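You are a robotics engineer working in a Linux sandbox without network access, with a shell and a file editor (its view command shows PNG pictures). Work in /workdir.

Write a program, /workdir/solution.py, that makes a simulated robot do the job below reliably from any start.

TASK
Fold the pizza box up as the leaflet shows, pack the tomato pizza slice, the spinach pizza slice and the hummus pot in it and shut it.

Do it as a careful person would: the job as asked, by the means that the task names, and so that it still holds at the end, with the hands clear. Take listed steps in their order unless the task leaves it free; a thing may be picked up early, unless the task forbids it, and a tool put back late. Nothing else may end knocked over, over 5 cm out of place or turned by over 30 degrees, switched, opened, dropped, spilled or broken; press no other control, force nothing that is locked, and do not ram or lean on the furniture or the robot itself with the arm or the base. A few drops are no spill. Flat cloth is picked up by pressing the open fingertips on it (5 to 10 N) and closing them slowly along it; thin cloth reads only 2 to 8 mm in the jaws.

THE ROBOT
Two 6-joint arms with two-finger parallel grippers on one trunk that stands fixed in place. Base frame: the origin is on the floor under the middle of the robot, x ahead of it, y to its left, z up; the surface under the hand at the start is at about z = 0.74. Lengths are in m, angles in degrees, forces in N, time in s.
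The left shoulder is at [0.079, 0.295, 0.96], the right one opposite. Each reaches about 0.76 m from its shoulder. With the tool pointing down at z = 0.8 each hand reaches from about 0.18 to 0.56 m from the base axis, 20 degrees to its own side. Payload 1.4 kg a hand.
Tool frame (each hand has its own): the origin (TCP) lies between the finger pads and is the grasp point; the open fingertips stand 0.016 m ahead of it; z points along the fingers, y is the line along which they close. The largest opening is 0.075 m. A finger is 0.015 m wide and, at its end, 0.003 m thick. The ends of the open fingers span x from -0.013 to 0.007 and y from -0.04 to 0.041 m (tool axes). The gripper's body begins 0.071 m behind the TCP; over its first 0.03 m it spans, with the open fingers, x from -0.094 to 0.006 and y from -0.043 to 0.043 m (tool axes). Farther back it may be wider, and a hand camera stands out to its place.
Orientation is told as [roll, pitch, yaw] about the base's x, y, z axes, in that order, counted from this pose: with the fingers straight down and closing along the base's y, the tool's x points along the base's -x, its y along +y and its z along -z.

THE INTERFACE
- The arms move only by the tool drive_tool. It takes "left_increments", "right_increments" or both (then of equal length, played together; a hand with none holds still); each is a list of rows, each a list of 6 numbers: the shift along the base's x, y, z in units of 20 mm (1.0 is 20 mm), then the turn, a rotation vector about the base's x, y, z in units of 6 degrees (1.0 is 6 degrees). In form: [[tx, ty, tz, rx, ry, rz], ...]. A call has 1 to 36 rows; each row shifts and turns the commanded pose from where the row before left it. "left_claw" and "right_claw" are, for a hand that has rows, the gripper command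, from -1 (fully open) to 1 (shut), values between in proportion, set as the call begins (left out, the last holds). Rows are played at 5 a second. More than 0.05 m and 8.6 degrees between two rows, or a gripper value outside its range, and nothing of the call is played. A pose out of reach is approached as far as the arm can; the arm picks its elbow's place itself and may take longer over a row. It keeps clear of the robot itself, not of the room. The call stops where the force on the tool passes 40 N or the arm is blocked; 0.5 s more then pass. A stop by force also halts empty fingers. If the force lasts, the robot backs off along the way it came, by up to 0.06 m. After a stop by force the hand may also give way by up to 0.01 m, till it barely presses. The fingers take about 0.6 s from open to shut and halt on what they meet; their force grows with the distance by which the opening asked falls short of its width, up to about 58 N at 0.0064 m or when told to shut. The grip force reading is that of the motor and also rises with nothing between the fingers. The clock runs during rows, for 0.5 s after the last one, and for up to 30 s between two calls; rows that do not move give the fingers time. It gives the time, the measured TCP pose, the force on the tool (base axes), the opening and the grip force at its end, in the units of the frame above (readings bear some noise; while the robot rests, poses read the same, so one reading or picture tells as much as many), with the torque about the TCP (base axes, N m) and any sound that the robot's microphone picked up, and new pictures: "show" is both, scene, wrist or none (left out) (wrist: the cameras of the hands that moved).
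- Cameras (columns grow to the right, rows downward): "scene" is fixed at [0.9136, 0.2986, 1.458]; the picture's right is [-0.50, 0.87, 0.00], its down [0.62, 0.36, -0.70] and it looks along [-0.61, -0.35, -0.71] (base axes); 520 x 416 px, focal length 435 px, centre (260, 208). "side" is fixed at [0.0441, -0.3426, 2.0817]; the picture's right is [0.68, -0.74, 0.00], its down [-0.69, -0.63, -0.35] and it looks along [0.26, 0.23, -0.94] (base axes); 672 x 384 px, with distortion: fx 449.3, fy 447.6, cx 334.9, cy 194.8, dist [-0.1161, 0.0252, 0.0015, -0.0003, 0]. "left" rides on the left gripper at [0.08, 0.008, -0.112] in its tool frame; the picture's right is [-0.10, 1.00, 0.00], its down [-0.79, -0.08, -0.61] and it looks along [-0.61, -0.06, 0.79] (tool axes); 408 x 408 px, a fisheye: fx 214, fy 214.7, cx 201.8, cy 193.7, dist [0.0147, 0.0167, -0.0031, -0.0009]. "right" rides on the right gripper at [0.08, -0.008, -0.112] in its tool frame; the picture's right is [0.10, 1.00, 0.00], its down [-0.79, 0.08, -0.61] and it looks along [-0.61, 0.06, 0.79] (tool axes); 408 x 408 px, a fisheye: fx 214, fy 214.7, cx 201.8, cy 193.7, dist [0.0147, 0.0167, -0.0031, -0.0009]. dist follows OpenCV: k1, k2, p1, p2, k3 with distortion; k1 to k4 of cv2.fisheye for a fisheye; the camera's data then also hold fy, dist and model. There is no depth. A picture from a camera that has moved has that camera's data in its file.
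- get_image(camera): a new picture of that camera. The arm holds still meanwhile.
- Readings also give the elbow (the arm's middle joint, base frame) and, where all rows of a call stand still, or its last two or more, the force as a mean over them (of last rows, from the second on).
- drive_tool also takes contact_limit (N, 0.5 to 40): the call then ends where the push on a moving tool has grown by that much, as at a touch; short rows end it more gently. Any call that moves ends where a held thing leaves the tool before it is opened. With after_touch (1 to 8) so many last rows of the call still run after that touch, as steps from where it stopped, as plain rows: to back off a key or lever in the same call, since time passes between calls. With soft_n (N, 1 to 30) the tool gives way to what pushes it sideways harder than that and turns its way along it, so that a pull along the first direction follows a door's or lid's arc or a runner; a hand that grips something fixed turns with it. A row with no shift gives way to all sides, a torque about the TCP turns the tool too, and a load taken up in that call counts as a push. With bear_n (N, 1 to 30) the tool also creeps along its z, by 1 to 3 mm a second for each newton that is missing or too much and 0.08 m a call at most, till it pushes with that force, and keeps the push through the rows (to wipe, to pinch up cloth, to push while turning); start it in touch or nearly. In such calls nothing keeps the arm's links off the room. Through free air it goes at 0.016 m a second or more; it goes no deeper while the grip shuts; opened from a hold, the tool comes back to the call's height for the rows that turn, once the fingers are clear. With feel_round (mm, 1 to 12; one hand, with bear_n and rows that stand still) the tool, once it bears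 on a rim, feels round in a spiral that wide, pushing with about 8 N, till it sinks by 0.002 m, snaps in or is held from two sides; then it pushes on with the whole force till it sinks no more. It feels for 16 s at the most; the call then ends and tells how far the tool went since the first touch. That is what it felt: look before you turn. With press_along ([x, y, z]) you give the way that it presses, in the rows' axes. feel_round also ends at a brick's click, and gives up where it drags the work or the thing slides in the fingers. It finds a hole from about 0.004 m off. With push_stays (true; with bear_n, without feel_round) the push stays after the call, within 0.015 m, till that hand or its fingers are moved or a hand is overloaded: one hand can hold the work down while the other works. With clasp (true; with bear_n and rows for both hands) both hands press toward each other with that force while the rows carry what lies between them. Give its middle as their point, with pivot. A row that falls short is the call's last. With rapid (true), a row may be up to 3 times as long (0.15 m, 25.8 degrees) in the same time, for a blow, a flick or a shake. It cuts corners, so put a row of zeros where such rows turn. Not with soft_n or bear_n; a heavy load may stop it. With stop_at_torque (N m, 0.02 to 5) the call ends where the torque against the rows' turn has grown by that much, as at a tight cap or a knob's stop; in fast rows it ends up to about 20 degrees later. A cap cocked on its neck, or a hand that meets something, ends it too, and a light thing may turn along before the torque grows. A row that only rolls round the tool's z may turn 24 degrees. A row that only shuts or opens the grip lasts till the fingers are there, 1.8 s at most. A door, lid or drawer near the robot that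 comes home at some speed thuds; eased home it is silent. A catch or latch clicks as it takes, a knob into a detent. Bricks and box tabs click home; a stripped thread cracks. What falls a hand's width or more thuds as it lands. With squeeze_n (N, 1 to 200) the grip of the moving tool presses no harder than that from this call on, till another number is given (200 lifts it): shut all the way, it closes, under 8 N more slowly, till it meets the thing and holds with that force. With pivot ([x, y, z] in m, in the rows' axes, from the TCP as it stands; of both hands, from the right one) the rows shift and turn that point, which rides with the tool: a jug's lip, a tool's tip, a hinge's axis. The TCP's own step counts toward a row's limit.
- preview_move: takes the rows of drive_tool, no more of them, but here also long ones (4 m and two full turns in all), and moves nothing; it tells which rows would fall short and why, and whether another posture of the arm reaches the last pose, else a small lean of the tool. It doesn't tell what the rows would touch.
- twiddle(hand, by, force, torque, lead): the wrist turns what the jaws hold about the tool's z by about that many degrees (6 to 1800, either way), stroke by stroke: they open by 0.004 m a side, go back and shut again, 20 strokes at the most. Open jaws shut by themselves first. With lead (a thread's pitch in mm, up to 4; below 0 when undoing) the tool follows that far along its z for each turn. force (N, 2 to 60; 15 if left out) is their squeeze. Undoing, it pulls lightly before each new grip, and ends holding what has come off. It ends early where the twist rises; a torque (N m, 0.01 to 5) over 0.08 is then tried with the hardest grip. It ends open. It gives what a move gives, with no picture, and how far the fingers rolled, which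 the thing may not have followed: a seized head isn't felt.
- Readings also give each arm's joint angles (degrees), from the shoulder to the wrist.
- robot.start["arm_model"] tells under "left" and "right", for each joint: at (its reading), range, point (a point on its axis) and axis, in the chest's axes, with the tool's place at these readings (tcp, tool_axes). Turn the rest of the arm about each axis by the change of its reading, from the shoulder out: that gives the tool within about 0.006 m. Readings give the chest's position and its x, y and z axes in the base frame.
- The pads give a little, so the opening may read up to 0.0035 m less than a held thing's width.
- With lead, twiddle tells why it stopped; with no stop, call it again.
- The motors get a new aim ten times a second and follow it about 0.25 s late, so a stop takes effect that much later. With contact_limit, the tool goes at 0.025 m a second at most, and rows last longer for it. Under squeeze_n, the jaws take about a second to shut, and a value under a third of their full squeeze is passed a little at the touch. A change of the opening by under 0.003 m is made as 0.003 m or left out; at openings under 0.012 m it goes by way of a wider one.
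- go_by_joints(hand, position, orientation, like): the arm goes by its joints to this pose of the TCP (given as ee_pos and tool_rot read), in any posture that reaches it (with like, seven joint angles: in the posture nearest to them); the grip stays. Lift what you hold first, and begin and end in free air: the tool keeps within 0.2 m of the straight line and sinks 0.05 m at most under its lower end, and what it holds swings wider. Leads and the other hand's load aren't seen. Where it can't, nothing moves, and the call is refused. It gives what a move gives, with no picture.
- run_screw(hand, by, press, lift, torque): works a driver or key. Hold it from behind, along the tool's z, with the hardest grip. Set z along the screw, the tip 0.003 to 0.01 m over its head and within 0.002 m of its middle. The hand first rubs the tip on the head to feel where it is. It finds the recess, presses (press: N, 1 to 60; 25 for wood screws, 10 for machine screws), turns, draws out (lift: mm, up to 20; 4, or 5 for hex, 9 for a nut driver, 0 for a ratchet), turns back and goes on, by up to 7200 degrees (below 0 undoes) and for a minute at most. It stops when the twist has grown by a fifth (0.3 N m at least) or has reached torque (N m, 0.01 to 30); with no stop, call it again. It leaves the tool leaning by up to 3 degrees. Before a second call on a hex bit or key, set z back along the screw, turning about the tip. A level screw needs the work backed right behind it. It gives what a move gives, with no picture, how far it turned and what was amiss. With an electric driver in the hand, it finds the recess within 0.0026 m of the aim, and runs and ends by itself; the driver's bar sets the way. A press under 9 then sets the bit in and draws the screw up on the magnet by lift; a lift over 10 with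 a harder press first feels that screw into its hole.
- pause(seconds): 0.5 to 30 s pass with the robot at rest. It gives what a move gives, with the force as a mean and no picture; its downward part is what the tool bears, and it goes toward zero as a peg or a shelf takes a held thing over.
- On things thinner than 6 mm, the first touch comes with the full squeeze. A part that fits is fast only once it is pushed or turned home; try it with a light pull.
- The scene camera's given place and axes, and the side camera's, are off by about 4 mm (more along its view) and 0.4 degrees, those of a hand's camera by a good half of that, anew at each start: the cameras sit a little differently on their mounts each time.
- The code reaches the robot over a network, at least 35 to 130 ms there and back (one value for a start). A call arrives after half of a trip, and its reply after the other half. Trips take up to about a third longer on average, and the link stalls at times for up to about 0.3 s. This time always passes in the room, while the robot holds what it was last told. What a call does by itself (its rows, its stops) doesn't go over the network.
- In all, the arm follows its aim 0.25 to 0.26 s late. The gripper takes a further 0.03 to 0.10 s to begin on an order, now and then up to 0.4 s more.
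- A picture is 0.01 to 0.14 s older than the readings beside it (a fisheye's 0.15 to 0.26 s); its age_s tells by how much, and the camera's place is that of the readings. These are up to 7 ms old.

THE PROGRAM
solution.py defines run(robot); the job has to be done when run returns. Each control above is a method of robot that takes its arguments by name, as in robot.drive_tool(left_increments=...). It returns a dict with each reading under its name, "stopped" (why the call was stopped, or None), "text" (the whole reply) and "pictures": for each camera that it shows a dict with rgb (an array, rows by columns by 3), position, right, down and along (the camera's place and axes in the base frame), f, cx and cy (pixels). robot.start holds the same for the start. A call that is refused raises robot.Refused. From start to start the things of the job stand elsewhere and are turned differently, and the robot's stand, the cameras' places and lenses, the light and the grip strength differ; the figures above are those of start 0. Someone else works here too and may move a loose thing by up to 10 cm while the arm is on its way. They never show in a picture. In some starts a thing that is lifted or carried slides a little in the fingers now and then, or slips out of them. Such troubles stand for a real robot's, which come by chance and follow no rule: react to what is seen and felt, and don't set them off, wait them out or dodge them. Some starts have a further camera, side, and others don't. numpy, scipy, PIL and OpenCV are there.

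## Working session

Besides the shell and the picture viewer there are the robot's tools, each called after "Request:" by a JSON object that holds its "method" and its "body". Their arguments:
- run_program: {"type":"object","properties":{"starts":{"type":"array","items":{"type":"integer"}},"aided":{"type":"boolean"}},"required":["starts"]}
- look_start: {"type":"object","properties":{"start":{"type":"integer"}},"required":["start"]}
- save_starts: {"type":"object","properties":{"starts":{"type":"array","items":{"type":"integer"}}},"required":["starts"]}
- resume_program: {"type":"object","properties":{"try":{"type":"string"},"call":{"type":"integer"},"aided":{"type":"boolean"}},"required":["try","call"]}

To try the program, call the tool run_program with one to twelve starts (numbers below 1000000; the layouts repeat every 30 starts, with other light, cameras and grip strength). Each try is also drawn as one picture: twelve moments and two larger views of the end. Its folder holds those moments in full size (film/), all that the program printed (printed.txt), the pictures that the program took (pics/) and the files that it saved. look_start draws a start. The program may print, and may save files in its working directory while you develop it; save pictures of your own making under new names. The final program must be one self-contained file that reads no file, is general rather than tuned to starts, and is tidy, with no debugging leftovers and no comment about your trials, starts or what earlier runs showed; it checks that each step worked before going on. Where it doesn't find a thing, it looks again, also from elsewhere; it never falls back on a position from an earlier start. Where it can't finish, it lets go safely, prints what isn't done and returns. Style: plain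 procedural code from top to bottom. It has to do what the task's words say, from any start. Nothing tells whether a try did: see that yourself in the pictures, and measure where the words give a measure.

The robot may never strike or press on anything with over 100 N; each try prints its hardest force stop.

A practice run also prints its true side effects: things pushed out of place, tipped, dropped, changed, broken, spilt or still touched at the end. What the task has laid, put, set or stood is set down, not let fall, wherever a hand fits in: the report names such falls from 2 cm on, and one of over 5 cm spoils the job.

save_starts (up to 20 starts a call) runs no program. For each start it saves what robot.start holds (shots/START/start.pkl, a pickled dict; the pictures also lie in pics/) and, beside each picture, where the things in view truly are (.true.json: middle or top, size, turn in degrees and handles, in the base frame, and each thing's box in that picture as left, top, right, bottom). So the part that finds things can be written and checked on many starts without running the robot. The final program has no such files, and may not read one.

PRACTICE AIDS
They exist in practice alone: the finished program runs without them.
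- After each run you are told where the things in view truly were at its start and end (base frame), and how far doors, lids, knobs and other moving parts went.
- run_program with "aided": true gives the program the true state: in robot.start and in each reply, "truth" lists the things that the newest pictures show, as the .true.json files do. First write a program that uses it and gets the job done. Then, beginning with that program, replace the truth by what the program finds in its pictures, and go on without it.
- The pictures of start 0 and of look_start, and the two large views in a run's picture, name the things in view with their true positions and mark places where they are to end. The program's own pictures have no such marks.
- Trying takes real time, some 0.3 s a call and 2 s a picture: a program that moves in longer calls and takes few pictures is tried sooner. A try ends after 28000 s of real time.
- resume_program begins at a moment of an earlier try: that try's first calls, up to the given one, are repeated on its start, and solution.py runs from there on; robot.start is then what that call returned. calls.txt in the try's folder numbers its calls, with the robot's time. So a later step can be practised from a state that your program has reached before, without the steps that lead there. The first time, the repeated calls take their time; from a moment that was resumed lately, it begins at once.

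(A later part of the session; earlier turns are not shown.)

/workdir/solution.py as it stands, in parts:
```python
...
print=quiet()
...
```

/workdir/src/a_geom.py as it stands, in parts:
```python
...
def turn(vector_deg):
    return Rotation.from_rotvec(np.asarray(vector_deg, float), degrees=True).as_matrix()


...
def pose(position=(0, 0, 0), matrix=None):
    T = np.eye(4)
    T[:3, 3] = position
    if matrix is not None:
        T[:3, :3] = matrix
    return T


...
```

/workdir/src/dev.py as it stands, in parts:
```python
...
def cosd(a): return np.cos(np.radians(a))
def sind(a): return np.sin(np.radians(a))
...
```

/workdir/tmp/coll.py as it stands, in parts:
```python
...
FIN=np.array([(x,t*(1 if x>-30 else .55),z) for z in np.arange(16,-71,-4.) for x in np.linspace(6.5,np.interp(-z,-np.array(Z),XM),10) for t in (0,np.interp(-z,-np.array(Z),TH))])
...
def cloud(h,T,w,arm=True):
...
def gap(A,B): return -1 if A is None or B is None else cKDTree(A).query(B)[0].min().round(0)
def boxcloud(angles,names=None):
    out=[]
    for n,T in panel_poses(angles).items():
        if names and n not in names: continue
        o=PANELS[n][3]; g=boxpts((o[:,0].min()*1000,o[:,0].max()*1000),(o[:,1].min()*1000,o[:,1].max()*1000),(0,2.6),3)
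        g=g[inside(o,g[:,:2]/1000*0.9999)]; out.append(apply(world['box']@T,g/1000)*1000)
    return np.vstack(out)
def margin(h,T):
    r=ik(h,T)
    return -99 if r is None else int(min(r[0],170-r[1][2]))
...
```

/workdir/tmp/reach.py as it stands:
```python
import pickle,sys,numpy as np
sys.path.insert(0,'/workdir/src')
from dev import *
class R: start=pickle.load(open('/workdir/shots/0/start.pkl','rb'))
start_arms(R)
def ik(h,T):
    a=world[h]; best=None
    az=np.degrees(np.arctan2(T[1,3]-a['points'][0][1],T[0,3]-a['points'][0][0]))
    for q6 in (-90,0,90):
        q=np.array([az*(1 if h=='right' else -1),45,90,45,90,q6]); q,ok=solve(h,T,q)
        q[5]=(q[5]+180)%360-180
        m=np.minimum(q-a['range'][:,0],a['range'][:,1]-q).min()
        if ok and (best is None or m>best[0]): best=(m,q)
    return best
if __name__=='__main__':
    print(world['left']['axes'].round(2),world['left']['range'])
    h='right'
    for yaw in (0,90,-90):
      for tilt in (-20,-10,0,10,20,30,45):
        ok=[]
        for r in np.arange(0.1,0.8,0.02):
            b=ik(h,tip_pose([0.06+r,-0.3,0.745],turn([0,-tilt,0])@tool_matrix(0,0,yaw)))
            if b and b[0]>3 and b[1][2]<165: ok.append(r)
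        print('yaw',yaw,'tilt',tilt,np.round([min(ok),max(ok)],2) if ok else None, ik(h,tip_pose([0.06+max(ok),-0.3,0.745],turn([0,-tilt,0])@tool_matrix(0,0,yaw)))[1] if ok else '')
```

```bash
cd /workdir; cat > tmp/earchk.py <<'EOF'
from coll import *
def earpose(su,sv,a):
    d=44 if su>0 else 32
    dirn=90*sv+su*sv*a
    yaw=dirn-180 if su>0 else dirn
    return tp((su*92.5+d*cosd(dirn),sv*78.3+d*sind(dirn),30),RM(yaw))
for xc,yc,psi in ((.41,-.14,0),(.40,-.12,0),(.41,-.18,0),(.41,-.14,-8),(.41,-.14,8),(.42,-.22,0)):
    world['box']=pose([xc,yc,0.74],turn([0,0,psi]))
    print(xc,yc,psi)
    for su,sv,hu,hv in ((1,-1,-20,112),(-1,-1,-20,112),(1,1,-55,118),(-1,1,45,118)):
        H=tp((hu,hv,4),RM(0,[-40,0,0])); A=cloud('left',H,0)
        P=[earpose(su,sv,a) for a in range(0,161,32)]
        print('  ',su,sv,margin('left',H),[margin('right',T) for T in P],[int(gap(A,cloud('right',T,3))) for T in P],[int(gap(A,cloud('right',pose([0,0,.05])@T,30))) for T in P[::3]], margin('right',pose([0,0,.05])@P[0]))
EOF
cd tmp; python3 earchk.py
```

```text
0.41 -0.14 0
   1 -1 53 [36, 36, 36, 36, 36, 36] [163, 150, 160, 166, 123, 92] [172, 174] 27
   -1 -1 53 [26, 43, 51, 51, 52, 49] [167, 179, 189, 159, 104, 97] [188, 172] 26
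   1 1 54 [0, 23, 23, 23, 23, 23] [2, 1, 25, 31, 44, 33] [19, 42] 0
   -1 1 52 [43, 40, 40, 43, 48, 17] [3, 1, 19, 38, 82, 71] [26, 67] 34
0.4 -0.12 0
   1 -1 53 [37, 37, 37, 37, 37, 34] [163, 150, 160, 166, 123, 92] [172, 174] 28
   -1 -1 53 [22, 41, 50, 52, 52, 50] [167, 179, 189, 159, 104, 97] [188, 172] 22
   1 1 53 [-2, 23, 23, 23, 23, 23] [3, 2, 25, 31, 44, 33] [20, 42] -2
   -1 1 51 [42, 39, 39, 43, 45, 13] [3, 1, 19, 38, 82, 71] [26, 67] 33
0.41 -0.18 0
   1 -1 55 [33, 37, 37, 37, 37, 37] [163, 150, 160, 166, 123, 92] [172, 174] 28
   -1 -1 55 [33, 43, 50, 52, 51, 45] [167, 179, 189, 159, 104, 97] [188, 172] 35
   1 1 56 [3, 28, 28, 28, 28, 28] [4, 2, 25, 31, 44, 33] [17, 42] 3
   -1 1 53 [47, 45, 44, 46, 51, 23] [3, 1, 19, 38, 82, 71] [26, 67] 38
0.41 -0.14 -8
   1 -1 50 [38, 38, 38, 38, 38, 30] [163, 150, 160, 166, 123, 92] [172, 174] 30
   -1 -1 50 [15, 38, 47, 52, 52, 51] [167, 179, 189, 159, 104, 97] [188, 172] 15
   1 1 51 [-6, 22, 22, 22, 22, 22] [7, 1, 25, 31, 44, 33] [20, 42] -6
   -1 1 47 [40, 37, 38, 42, 40, 8] [3, 1, 19, 38, 82, 71] [14, 66] 31
0.41 -0.14 8
   1 -1 58 [31, 33, 33, 33, 33, 33] [163, 150, 160, 166, 123, 92] [172, 174] 25
   -1 -1 58 [37, 48, 51, 50, 51, 49] [167, 179, 189, 159, 104, 97] [188, 172] 37
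   1 1 51 [5, 25, 25, 25, 25, 25] [9, 2, 25, 31, 44, 33] [16, 42] 5
   -1 1 55 [47, 43, 43, 45, 49, 26] [3, 1, 19, 38, 82, 71] [26, 67] 37
0.42 -0.22 0
   1 -1 57 [28, 35, 35, 35, 35, 35] [163, 150, 160, 166, 123, 92] [172, 174] 27
   -1 -1 57 [38, 47, 52, 52, 52, 44] [167, 179, 189, 159, 104, 97] [188, 172] 42
   1 1 58 [8, 30, 30, 30, 30, 30] [7, 2, 25, 31, 44, 33] [17, 42] 8
   -1 1 47 [50, 47, 46, 48, 51, 31] [3, 1, 19, 38, 82, 71] [26, 67] 40
```

```bash
cd /workdir/tmp; cat > earchk2.py <<'EOF'
from coll import *
import itertools
def earpose(su,sv,a):
    d=44 if su>0 else 32
    dirn=90*sv+su*sv*a
    yaw=dirn-180 if su>0 else dirn
    return tp((su*92.5+d*cosd(dirn),sv*78.3+d*sind(dirn),30),RM(yaw))
world['box']=pose([.41,-.15,0.74],turn([0,0,5]))
for su in (1,-1):
    B=np.vstack([cloud('right',earpose(su,1,a),3) for a in range(0,161,16)]+[cloud('right',pose([0,0,z])@earpose(su,1,a),30) for a in (0,90) for z in (.025,.05)])
    tree=cKDTree(B)
    W=np.vstack([boxcloud({'far side':82,'near side':82,'inner':15,'far front ear':0,'near front ear':0},['far side','near side','far front ear','near front ear','inner'])])
    wt=cKDTree(W); res=[]
    for u,v,yaw,lean,tu in itertools.product((-70,-50,50,70) ,(122,),(0,-30,-60,-90,-120,-150,30),(35,42),(-20,0,20)):
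        if u*su>0: continue
        H=tp((u,v,4),RM(yaw,[-lean,tu,0])); m=margin('left',H)
        if m<8: continue
        A=cloud('left',H,0)
        res.append((int(tree.query(A)[0].min()),int(wt.query(A[A[:,2]>752])[0].min()),int(A[len(FIN)*2:,2].min()-740),m,u,v,yaw,lean,tu))
    res=[r for r in res if r[1]>6 and r[2]>20]
    print(su); [print(r) for r in sorted(res)[::-1][:8]]
EOF
python3 earchk2.py
```

```text
1
(16, 8, 42, 38, -50, 122, 30, 35, -20)
(15, 7, 41, 24, -50, 122, -150, 42, 0)
(9, 9, 34, 42, -50, 122, -90, 35, -20)
(7, 8, 30, 45, -50, 122, -120, 42, 0)
(6, 9, 52, 24, -50, 122, -150, 35, 0)
(4, 7, 33, 38, -50, 122, 0, 42, -20)
(3, 10, 47, 51, -50, 122, -120, 35, 0)
(2, 10, 46, 52, -70, 122, -90, 35, 0)
-1
(15, 7, 41, 53, 50, 122, -30, 42, 0)
(10, 9, 52, 59, 50, 122, -30, 35, 0)
(8, 9, 34, 32, 50, 122, -90, 35, 20)
(7, 8, 30, 54, 50, 122, -60, 42, 0)
(6, 7, 33, 65, 70, 122, 0, 42, -20)
(3, 7, 33, 60, 50, 122, 0, 42, -20)
(1, 10, 47, 60, 50, 122, -60, 35, 0)
(1, 10, 32, 34, 50, 122, -120, 35, 20)
```

```bash
cd /workdir; ls; wc -l src/*; cat solution.py; cat src/a_geom.py
```

```text
pics
runs
shots
solution.py
src
start0
tmp
      0 src/__pycache__
    144 src/a_geom.py
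    147 src/b_track.py
    193 src/c_arm.py
    116 src/d_fold.py
     90 src/dev.py
    690 total
import sys; sys.path.insert(0,'/workdir/src')
from d_fold import *
print=quiet()
def run(robot):
    dev_start(robot,'/workdir/runs/028_start28/sides.pkl')
    move('right',tp((0,-130,120),RM(90,[28,0,0])))
    unhold('left',70); hold('left',-20,112)
    ear('right','far','back'); ear('right','near','back'); save('backears')
    unhold('left',90); move('left',tp((0,160,130),RM(-90,[-25,0,0])))
    move('right',tp((-20,-130,120),RM(0,[35,0,0]))); hold('right',-20,-114)
    ear('left','far','front'); ear('left','near','front'); save('ears')
    dump()
import numpy as np
import cv2
from scipy.spatial.transform import Rotation


# ---------------------------------------------------------------- poses

def unit(v):
    v = np.asarray(v, float)
    return v / np.linalg.norm(v)


def turn(vector_deg):
    return Rotation.from_rotvec(np.asarray(vector_deg, float), degrees=True).as_matrix()


def turn_vector(matrix):
    return Rotation.from_matrix(matrix).as_rotvec(degrees=True)


def pose(position=(0, 0, 0), matrix=None):
    T = np.eye(4)
    T[:3, 3] = position
    if matrix is not None:
        T[:3, :3] = matrix
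    return T


def inverse(T):
    return pose(-T[:3, :3].T @ T[:3, 3], T[:3, :3].T)


def apply(T, points):
    return np.asarray(points, float) @ T[:3, :3].T + T[:3, 3]


def about(point, vector_deg):
    """The motion that turns space about a line through a point."""
    R = turn(vector_deg)
    return pose(np.asarray(point, float) - R @ np.asarray(point, float), R)


def tool_matrix(roll, pitch, yaw):
    return Rotation.from_euler("xyz", [roll, pitch, yaw], degrees=True).as_matrix() @ np.diag([-1.0, 1.0, -1.0])


def read_pose(reply, hand):
    return pose(reply[hand + "_ee_pos"], tool_matrix(*reply[hand + "_tool_rot"]))


# ---------------------------------------------------------------- cameras

def camera_pose(picture):
    axes = np.stack([picture["right"], picture["down"], picture["along"]], 1)
    u, _, vt = np.linalg.svd(axes)
    return pose(picture["position"], u @ vt)


def project(picture, points):
    """Pixels of points that are given in the camera's own frame."""
    x, y, z = points[..., 0], points[..., 1], points[..., 2]
    if picture.get("model") == "fisheye":
        k = picture["dist"]
        r = np.hypot(x, y) + 1e-12
        angle = np.minimum(np.arctan2(r, z), 1.5)
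        a2 = angle * angle
        scale = angle * (1 + a2 * (k[0] + a2 * (k[1] + a2 * (k[2] + a2 * k[3])))) / r
        x, y = x * scale, y * scale
    else:
        z = np.maximum(z, 1e-3)
        x, y = np.clip(x / z, -1.5, 1.5), np.clip(y / z, -1.5, 1.5)
        if picture.get("dist") is not None:
            k1, k2, p1, p2, k3 = picture["dist"]
            r2 = x * x + y * y
            scale = 1 + r2 * (k1 + r2 * (k2 + r2 * k3))
            x, y = (x * scale + 2 * p1 * x * y + p2 * (r2 + 2 * x * x),
                    y * scale + p1 * (r2 + 2 * y * y) + 2 * p2 * x * y)
    return np.stack([picture["f"] * x + picture["cx"], picture.get("fy", picture["f"]) * y + picture["cy"]], -1)


def sample(image, pixels):
    flat = pixels.reshape(-1, pixels.shape[-2], 2).astype(np.float32)
    values = cv2.remap(image, flat[..., 0], flat[..., 1], cv2.INTER_LINEAR, borderMode=cv2.BORDER_CONSTANT)
    return values.reshape(pixels.shape[:-1] + image.shape[2:])


# ---------------------------------------------------------------- the blank
# Box frame, in m: origin on the table under the floor's middle, x to the far side wall, y to the front wall.

CARD = 0.0026
MID = CARD / 2


def mirrored(half):
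    return half + [(-x, y) for x, y in reversed(half)]


def blank_panels():
    """name: (parent, point on the crease, axis of the fold, outline), as the blank lies flat."""
    panels = {
        "floor": (None, (0, 0), (1, 0), mirrored([(91.5, -81.5), (91.5, 81.5)])),
        "front": ("floor", (0, 81.5), (1, 0), mirrored([(91.5, 81.5), (91.5, 130.6)])),
        "top": ("front", (0, 130.6), (1, 0), mirrored([(88.2, 130.6), (88.2, 137.4)])),
        "inner": ("top", (0, 137.4), (1, 0), mirrored([(88.2, 137.4), (86.2, 184.2), (67, 184.2), (65, 187),
                                                        (35, 187), (33, 184.2)])),
        "back": ("floor", (0, -81.5), (-1, 0), mirrored([(91.5, -130.8), (91.5, -81.5)])),
        "lid": ("back", (0, -130.8), (-1, 0), mirrored([(87, -284.2), (87, -130.8)])),
        "flap": ("lid", (0, -284.2), (-1, 0), mirrored([(70.5, -324.5), (82, -284.2)])),
    }
    for name, s in (("far", 1), ("near", -1)):
        def side(points):
            return [(s * x, y) for x, y in points][::s]
        panels[name + " side"] = ("floor", (s * 91.5, 0), (0, -s),
                                  side([(91.5, -78.3), (140.6, -78.3), (140.6, 78.3), (91.5, 78.3)]))
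        panels[name + " front ear"] = (name + " side", (0, 78.3), (1, 0),
                                       side([(94.5, 78.3), (138.8, 78.3), (138.8, 119), (128, 137.5), (94.5, 137.5)]))
        panels[name + " back ear"] = (name + " side", (0, -78.3), (-1, 0),
                                      side([(94.5, -133.5), (128, -133.5), (138.8, -115), (138.8, -78.3), (94.5, -78.3)]))
        panels[name + " wing"] = ("lid", (s * 87, 0), (0, -s),
                                  side([(87, -275.7), (127.6, -261), (127.6, -180), (116.3, -157.7), (104.3, -143.7), (87, -135)]))
    return {name: (parent, np.array([*point, 0]) / 1000 + [0, 0, MID], np.array([*axis, 0.0]), np.array(outline) / 1000)
            for name, (parent, point, axis, outline) in panels.items()}


PANELS = blank_panels()
HINGES = [name for name in PANELS if name != "floor"]


def panel_poses(angles):
    """For each panel, the motion that takes it from where it lies flat to where it stands at these fold angles."""
    poses = {"floor": np.eye(4)}
    for name in HINGES:
        parent, point, axis, _ = PANELS[name]
        poses[name] = poses[parent] @ about(point, axis * angles.get(name, 0.0))
    return poses


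def inside(outline, points):
    """Which of the points lie within a polygon."""
    a, b = outline, np.roll(outline, -1, 0)
    x, y = points[..., 0, None], points[..., 1, None]
    spans = (a[:, 1] > y) != (b[:, 1] > y)
    cross = a[:, 0] + (y - a[:, 1]) * (b[:, 0] - a[:, 0]) / (b[:, 1] - a[:, 1] + 1e-15)
    return (spans & (x < cross)).sum(-1) % 2 == 1wc: src/__pycache__: Is a directory
```

```bash
cd /workdir; cat src/b_track.py src/c_arm.py
```

```text
from a_geom import *


# ---------------------------------------------------------------- fitting the box to pictures

def rim_samples(step=0.004):
    """Points along the cut edges of the blank: panel number, place, direction and outward normal."""
    rows = []
    for number, (_, _, _, outline) in enumerate(PANELS.values()):
        for a, b in zip(outline, np.roll(outline, -1, 0)):
            length = np.linalg.norm(b - a)
            along = (b - a) / length
            out = np.array([along[1], -along[0]])
            count = int(length / step)
            for i in range(count if length > 0.008 else 0):
                point = a + (b - a) * (i + 0.5) / count
                if not any(inside(panel[3], point + out * 0.0005) for panel in PANELS.values()):
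                    rows.append([number, *point, MID, *along, 0, *out, 0])
    rows = np.array(rows)
    return rows[:, 0].astype(int), rows[:, 1:4], rows[:, 4:7], rows[:, 7:10]


RIM_PANEL, RIM_POINT, RIM_ALONG, RIM_OUT = rim_samples()


def chain(name):
    return [] if name == "floor" else chain(PANELS[name][0]) + [name]


MOVED_BY = np.array([[hinge in chain(name) for hinge in HINGES] for name in PANELS])


def first_hit(poses, eye, points, skip):
    """For rays from the eye through the points: how far along they first meet a panel (1 is at the point)."""
    nearest = np.full(len(points), np.inf)
    for number, name in enumerate(PANELS):
        back = inverse(poses[name])
        start = apply(back, eye)
        ray = apply(back, points) - start
        face = CARD if start[2] > MID else 0.0
        t = (face - start[2]) / (ray[:, 2] + 1e-12)
        hit = (t > 0) & (skip != number) & inside(PANELS[name][3], start[:2] + t[:, None] * ray[:, :2])
        nearest = np.where(hit, np.minimum(nearest, t), nearest)
    return nearest


def rim_in_space(box, angles, eye):
    """The rim points as seen from the eye: places on the silhouette, directions, normals, and the panels' poses."""
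    poses = {name: box @ T for name, T in panel_poses(angles).items()}
    T = np.array(list(poses.values()))[RIM_PANEL]
    R = T[:, :3, :3]
    point = np.einsum("nij,nj->ni", R, RIM_POINT) + T[:, :3, 3]
    along, out = np.einsum("nij,nj->ni", R, RIM_ALONG), np.einsum("nij,nj->ni", R, RIM_OUT)
    sight = eye - point
    facing = np.sign((sight * R[:, :, 2]).sum(1))
    point = point - (np.sign((sight * out).sum(1)) * facing * MID)[:, None] * R[:, :, 2]
    return point, along, out, poses


def prepare(picture):
    """Brightness for finding edges, and a map of what is neither the robot's dark body nor outside the lens."""
    rgb = picture["rgb"].astype(np.float32)
    light = cv2.GaussianBlur(0.4 * rgb[..., 1] + 0.6 * rgb[..., 2], (0, 0), 0.6)
    soft = cv2.GaussianBlur(rgb, (0, 0), 1.0)
    dark = soft[..., 0] < 55
    return light, 1 - cv2.dilate(dark.astype(np.uint8), np.ones((5, 5), np.uint8)).astype(np.float32)


def find_rim(view, box, angles, reach):
    """Look for the card's edge across each visible rim point. Gives the points' numbers, pixels and directions."""
    picture, eye, back = view["picture"], view["pose"][:3, 3], inverse(view["pose"])
    point, along, out, poses = rim_in_space(box, angles, eye)
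    pixel = project(picture, apply(back, point))
    tangent = project(picture, apply(back, point + along * 1e-3)) - pixel
    outward = project(picture, apply(back, point + out * 1e-3)) - pixel
    normal = np.stack([tangent[:, 1], -tangent[:, 0]], 1) / (np.linalg.norm(tangent, axis=1)[:, None] + 1e-9)
    normal *= np.where((normal * outward).sum(1) < 0, -1, 1)[:, None]
    height, width = picture["rgb"].shape[:2]
    seen = (pixel > 3).all(1) & (pixel < [width - 4, height - 4]).all(1) & (apply(back, point)[:, 2] > 0.01)
    seen &= first_hit(poses, eye, point, RIM_PANEL) > 1 - 0.002 / np.linalg.norm(point - eye, axis=1)
    aside = np.cross(along, point - eye)
    aside *= (np.sign((aside * out).sum(1)) / (np.linalg.norm(aside, axis=1) + 1e-12))[:, None]
    clear = np.isinf(first_hit(poses, eye, point + aside * 0.002, RIM_PANEL))
    clear &= np.isinf(first_hit(poses, eye, point + aside * 0.005, RIM_PANEL))
    index = np.where(seen & clear)[0]
    if len(index) == 0:
        return index, pixel[index], normal[index], 0
    steps = np.arange(-reach - 3, reach + 3.01, 0.5)
    line = pixel[index, None] + steps[None, :, None] * normal[index, None]
    light, free = sample(view["light"], line), sample(view["free"], line) > 0.9
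    slope = ((light[:, 4:] - light[:, :-4]) / (np.median(light, 1)[:, None] + 20))[:, 2:-2]
    slope *= free[:, :-8] & free[:, 8:] & free[:, 4:-4]
    steps = steps[4:-4]
    j = np.clip(np.argmax(slope * np.exp(-0.3 * (steps / reach) ** 2), 1), 1, len(steps) - 2)
    i = np.arange(len(j))
    a, b, c = slope[i, j - 1], slope[i, j], slope[i, j + 1]
    shift = steps[j] + 0.5 * np.clip(0.5 * (a - c) / (a - 2 * b + c - 1e-9), -1, 1)
    good = (b > 0.1) & (a > 0) & (c > 0)
    found = pixel[index] + shift[:, None] * normal[index]
    return index[good], found[good], normal[index][good], int(free[:, free.shape[1] // 2].sum())


def fit_box(views, box, angles, box_spread, angle_spread, reaches=(16, 10, 6, 4, 3, 3)):
    """Adjust the box's pose, its fold angles and the cameras' poses till the card's edges match the pictures."""
    size = 6 + len(HINGES)
    prior = np.zeros((size + 6 * len(views),) * 2)
    spreads = np.r_[box_spread, [angle_spread.get(name, 0.3) for name in HINGES]]
    prior[:size, :size] = np.diag(spreads ** -2.0)
    for k, view in enumerate(views):
        prior[size + 6 * k:size + 6 * k + 6, size + 6 * k:size + 6 * k + 6] = np.linalg.inv(view["covariance"])
    angles, moved = dict(angles), np.zeros(len(prior))
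    for reach in reaches:
        matches = [find_rim(view, box, angles, reach) for view in views]
        scale = max(0.6, reach / 5)
        for _ in range(3):
            rows, errors = [], []
            for k, (view, (index, found, normal, _)) in enumerate(zip(views, matches)):
                back = inverse(view["pose"])
                point, _, _, poses = rim_in_space(box, angles, view["pose"][:3, 3])
                point = point[index]
                pixel = project(view["picture"], apply(back, point))
                slope = np.stack([((project(view["picture"], apply(back, point + d)) - pixel) * normal).sum(1) / 1e-4
                                  for d in np.eye(3) * 1e-4], 1)
                row = np.zeros((len(index), len(prior)))
                row[:, :3], row[:, 3:6] = slope, np.radians(np.cross(point - box[:3, 3], slope))
                for j, name in enumerate(HINGES):
                    parent, crease, axis, _ = PANELS[name]
                    lever = np.cross(poses[parent][:3, :3] @ axis, point - apply(poses[parent], crease))
                    row[:, 6 + j] = np.radians((lever * slope).sum(1)) * MOVED_BY[RIM_PANEL[index], j]
                row[:, size + 6 * k:size + 6 * k + 3] = -slope
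                row[:, size + 6 * k + 3:size + 6 * k + 6] = -np.radians(np.cross(point - view["centre"], slope))
                rows.append(row)
                errors.append(((pixel - found) * normal).sum(1))
            J, error = np.vstack(rows), np.concatenate(errors)
            weight = 0.25 / (scale ** 2 + error ** 2)
            information = J.T @ (J * weight[:, None]) + prior
            step = -np.linalg.solve(information, J.T @ (weight * error) + prior @ moved)
            moved += step
            box = pose(step[:3]) @ about(box[:3, 3], step[3:6]) @ box
            for j, name in enumerate(HINGES):
                angles[name] = angles.get(name, 0.0) + step[6 + j]
            for k, view in enumerate(views):
                d = step[size + 6 * k:size + 6 * k + 6]
                view["pose"] = pose(d[:3]) @ about(view["centre"], d[3:]) @ view["pose"]
    for view, match, error in zip(views, matches, errors):
        view["matched"], view["expected"] = match[0][np.abs(error) < 1.0], match[3]
    return box, angles, np.sqrt(np.diag(np.linalg.inv(information)))
from a_geom import *


# ---------------------------------------------------------------- the arms

HANDS = ("left", "right")
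JOINTS = [0, 1, 3, 4, 5, 6]
STIFFNESS = np.array([80.0, 80, 80, 10, 10, 10])      # N m per radian
TIP = 0.016                                            # the fingertips stand this far ahead of the TCP
WIDEST = 0.075

world = {}                                             # the robot, its last reply and all that is known of the scene


def start_arms(robot):
    reply = robot.start
    world.update(robot=robot, reply=reply)
    for hand in HANDS:
        model = reply["arm_model"][hand]
        chest = pose(reply["chest position"], np.array(reply["chest axes"]).T)
        u, _, vt = np.linalg.svd(chest[:3, :3] @ np.array(model["tool_axes"]).T)
        world[hand] = {
            "points": apply(chest, np.array(model["point"])[JOINTS]),
            "axes": np.array([unit(chest[:3, :3] @ model["axis"][k]) for k in JOINTS]),
            "at": np.array(model["at"])[JOINTS], "range": np.array(model["range"])[JOINTS],
            "tool": pose(apply(chest, model["tcp"]), u @ vt),
            "command": read_pose(reply, hand),
            "offset": np.zeros(6),                     # true joint angles less those read
            "usual offset": np.zeros(6),
            "lag": np.array([[0.33, 1.05, 0.45, 0.55, 0.75, 0.45], [-0.37, -1.15, -0.9, -0.47, -0.8, -0.6]]),
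            "push": np.zeros(6),
        }


def forward(hand, joints):
    """The tool's pose at these joint angles, and its Jacobian."""
    arm = world[hand]
    T, points, axes = np.eye(4), [], []
    for point, axis, angle in zip(arm["points"], arm["axes"], joints - arm["at"]):
        points.append(apply(T, point))
        axes.append(T[:3, :3] @ axis)
        R = cv2.Rodrigues(axis * np.radians(angle))[0]
        T = T @ pose(point - R @ point, R)
    T = T @ arm["tool"]
    return T, np.hstack([np.cross(axes, T[:3, 3] - points), axes]).T


def pose_error(goal, T):
    return np.r_[goal[:3, 3] - T[:3, 3], cv2.Rodrigues(goal[:3, :3] @ T[:3, :3].T)[0].ravel()]


def solve(hand, goal, joints):
    """Joint angles for a tool pose, from a guess near by, and whether they meet it."""
    for _ in range(25):
        T, J = forward(hand, joints)
        error = pose_error(goal, T)
        if np.abs(error).max() < 2e-5:
            return joints, True
        step = np.degrees(np.linalg.solve(J.T @ J + 1e-6 * np.eye(6), J.T @ error))
        joints = joints + step / max(1.0, np.abs(step).max() / 25)
    return joints, False


def read_joints(hand):
    reply = world["reply"]
    return solve(hand, read_pose(reply, hand), np.array(reply[hand + "_joint angles"])[JOINTS])[0]


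def true_pose(hand):
    return forward(hand, read_joints(hand) + world[hand]["offset"])[0]


def tip_pose(point, matrix, finger=0, opening=0.0):
    """The tool's pose that has the fingertips (or one of them: -1 or 1 along the tool's y) at a point."""
    return pose(np.asarray(point, float) - matrix @ [0, finger * opening / 2, TIP], matrix)


def between(a, b, step, turn_step=4.0):
    """Poses from after a up to b, evenly spaced."""
    shift, spin = b[:3, 3] - a[:3, 3], turn_vector(b[:3, :3] @ a[:3, :3].T)
    count = int(max(1, np.ceil(np.linalg.norm(shift) / step), np.ceil(np.linalg.norm(spin) / turn_step)))
    return [pose(a[:3, 3] + shift * k / count, turn(spin * k / count) @ a[:3, :3]) for k in range(1, count + 1)]


def command_rows(hand, path, pushes):
    """Commands that make the soft, rubbing joints follow a path of true poses and push with the given forces."""
    arm = world[hand]
    joints = [read_joints(hand) + arm["offset"]]
    for goal in path:
        joints.append(solve(hand, goal, joints[-1])[0])
    joints = np.array(joints)
    loads = [np.degrees(forward(hand, q)[1].T @ push / STIFFNESS) for q, push in zip(joints, [arm["push"]] + pushes)]
    loads = [load / max(1.0, np.abs(load).max() / 12.5) for load in loads]
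    steps = np.diff(joints, axis=0)
    middle, half = arm["lag"].mean(0), (arm["lag"][0] - arm["lag"][1]) / 2
    commands, lead = [], np.zeros(6)
    for k, step in enumerate(steps):
        ahead = steps[k:k + 3].sum(0) if k + 1 < len(steps) else steps[max(0, k - 2):].sum(0)
        lead = np.where(np.abs(ahead) > 0.06, np.sign(ahead), lead * 0.7)
        if k == 0:
            commands.append(joints[0] + middle + half * lead * 0.8 + loads[0])
        commands.append(joints[k + 1] + middle + half * lead + loads[k + 1])
    return [forward(hand, q - arm["offset"])[0] for q in commands], joints


def play(commands, claws=None, **options):
    """Send lists of commanded poses, one for each hand that moves. Gives whether all was played as asked."""
    rows = {}
    for hand, poses in commands.items():
        rows[hand], last = [], world[hand]["command"]
        for goal in poses:
            for T in between(last, goal, 0.045, 8.0):
                error = pose_error(T, last)
                rows[hand].append(np.r_[error[:3] / 0.02, np.degrees(error[3:]) / 6].round(5).tolist())
                last = T
        world[hand]["command"] = last
    count = max(len(r) for r in rows.values())
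    for first in range(0, count, 36):
        call = dict(options)
        if first + 36 < count:
            call.pop("show", None)
        for hand, r in rows.items():
            call[hand + "_increments"] = (r + [[0.0] * 6] * (count - len(r)))[first:first + 36]
            if claws and hand in claws:
                call[hand + "_claw"] = float(1 - 2 * claws[hand] / WIDEST)
        reply = world["reply"] = world["robot"].drive_tool(**call)
        if reply["stopped"] or "out of reach" in reply["text"]:
            print("stopped:", reply["stopped"], [l for l in reply["text"].split("\n") if "reach" in l])
            for hand in HANDS if reply["stopped"] else rows:
                world[hand].update(command=read_pose(reply, hand), push=np.zeros(6))
            return False
    return True


def follow(hand, path, push=None, push_at=(0, 0, TIP), opening=None, rest=1, learn=False, **options):
    """Take the tool along true poses, one a row, while its push on the work goes over to the given force."""
    arm = world[hand]
    forces = np.broadcast_to(np.zeros(3) if push is None else np.asarray(push, float), (len(path), 3))
    pushes = []
    for k, (T, force) in enumerate(zip(path, forces)):
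        share = min(1, (k + 1) / min(len(path), 4))
        pushes.append(arm["push"] * (1 - share) + share * np.r_[force, np.cross(T[:3, :3] @ push_at, force)])
    commands, joints = command_rows(hand, path, list(pushes))
    arm["push"] = pushes[-1]
    done = play({hand: commands + commands[-1:] * rest}, None if opening is None else {hand: opening}, **options)
    if done and learn and len(joints) > 3:
        reached = read_joints(hand)
        lag = solve(hand, arm["command"], reached)[0] - reached
        last = joints[-1] - joints[-4]
        for j in np.where((np.abs(last) > 0.4) & (np.abs(last) < 5))[0]:
            way = int(last[j] < 0)
            arm["lag"][way, j] += 0.3 * np.clip(lag[j] - arm["lag"][way, j], -0.5, 0.5)
    return done


def eased(path):
    """The same path, with its last stretch taken more and more slowly."""
    if len(path) < 2:
        return path
    last = between(path[-2], path[-1], 1.0, 360)[-1]
    shift, spin = last[:3, 3] - path[-2][:3, 3], turn_vector(last[:3, :3] @ path[-2][:3, :3].T)
    return path[:-1] + [pose(last[:3, 3] - shift * f, turn(-spin * f) @ last[:3, :3]) for f in (0.45, 0.15, 0.0)]


def move(hand, *goals, step=0.02, turn_step=5.0, **options):
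    path, last = [], true_pose(hand)
    for goal in goals:
        path += between(last, goal, step, turn_step)
        last = goal
    return follow(hand, eased(path), learn=options.get("push") is None, **options)


def settle(hand, goal, within=0.0012, tries=4):
    """Nudge the tool till it is at its goal; a joint that has hardly any way to go is left where it is."""
    arm = world[hand]
    weight = np.array([1000, 1000, 700, 60, 60, 40.0])
    middle, half = arm["lag"].mean(0), (arm["lag"][0] - arm["lag"][1]) / 2
    for _ in range(tries):
        joints = read_joints(hand)
        T, J = forward(hand, joints + arm["offset"])
        error = pose_error(goal, T) * weight
        if np.linalg.norm(error[:3]) < within * 1000 and np.linalg.norm(error[3:]) < 1.5:
            break
        used = np.ones(6, bool)
        for _ in range(6):
            step = np.zeros(6)
            step[used] = np.degrees(np.linalg.lstsq(J[:, used] * weight[:, None], error, rcond=0.002)[0])
            size = np.where(used, np.abs(step), np.inf)
            if size.min() > 0.2 or used.sum() == 2:
                break
            used[size.argmin()] = False
        aims = [joints + middle + f * step + g * half * np.sign(step) for f, g in ((0, 0.6), (0.6, 0.9), (1, 0.95))]
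        play({hand: [forward(hand, q)[0] for q in aims]})
```

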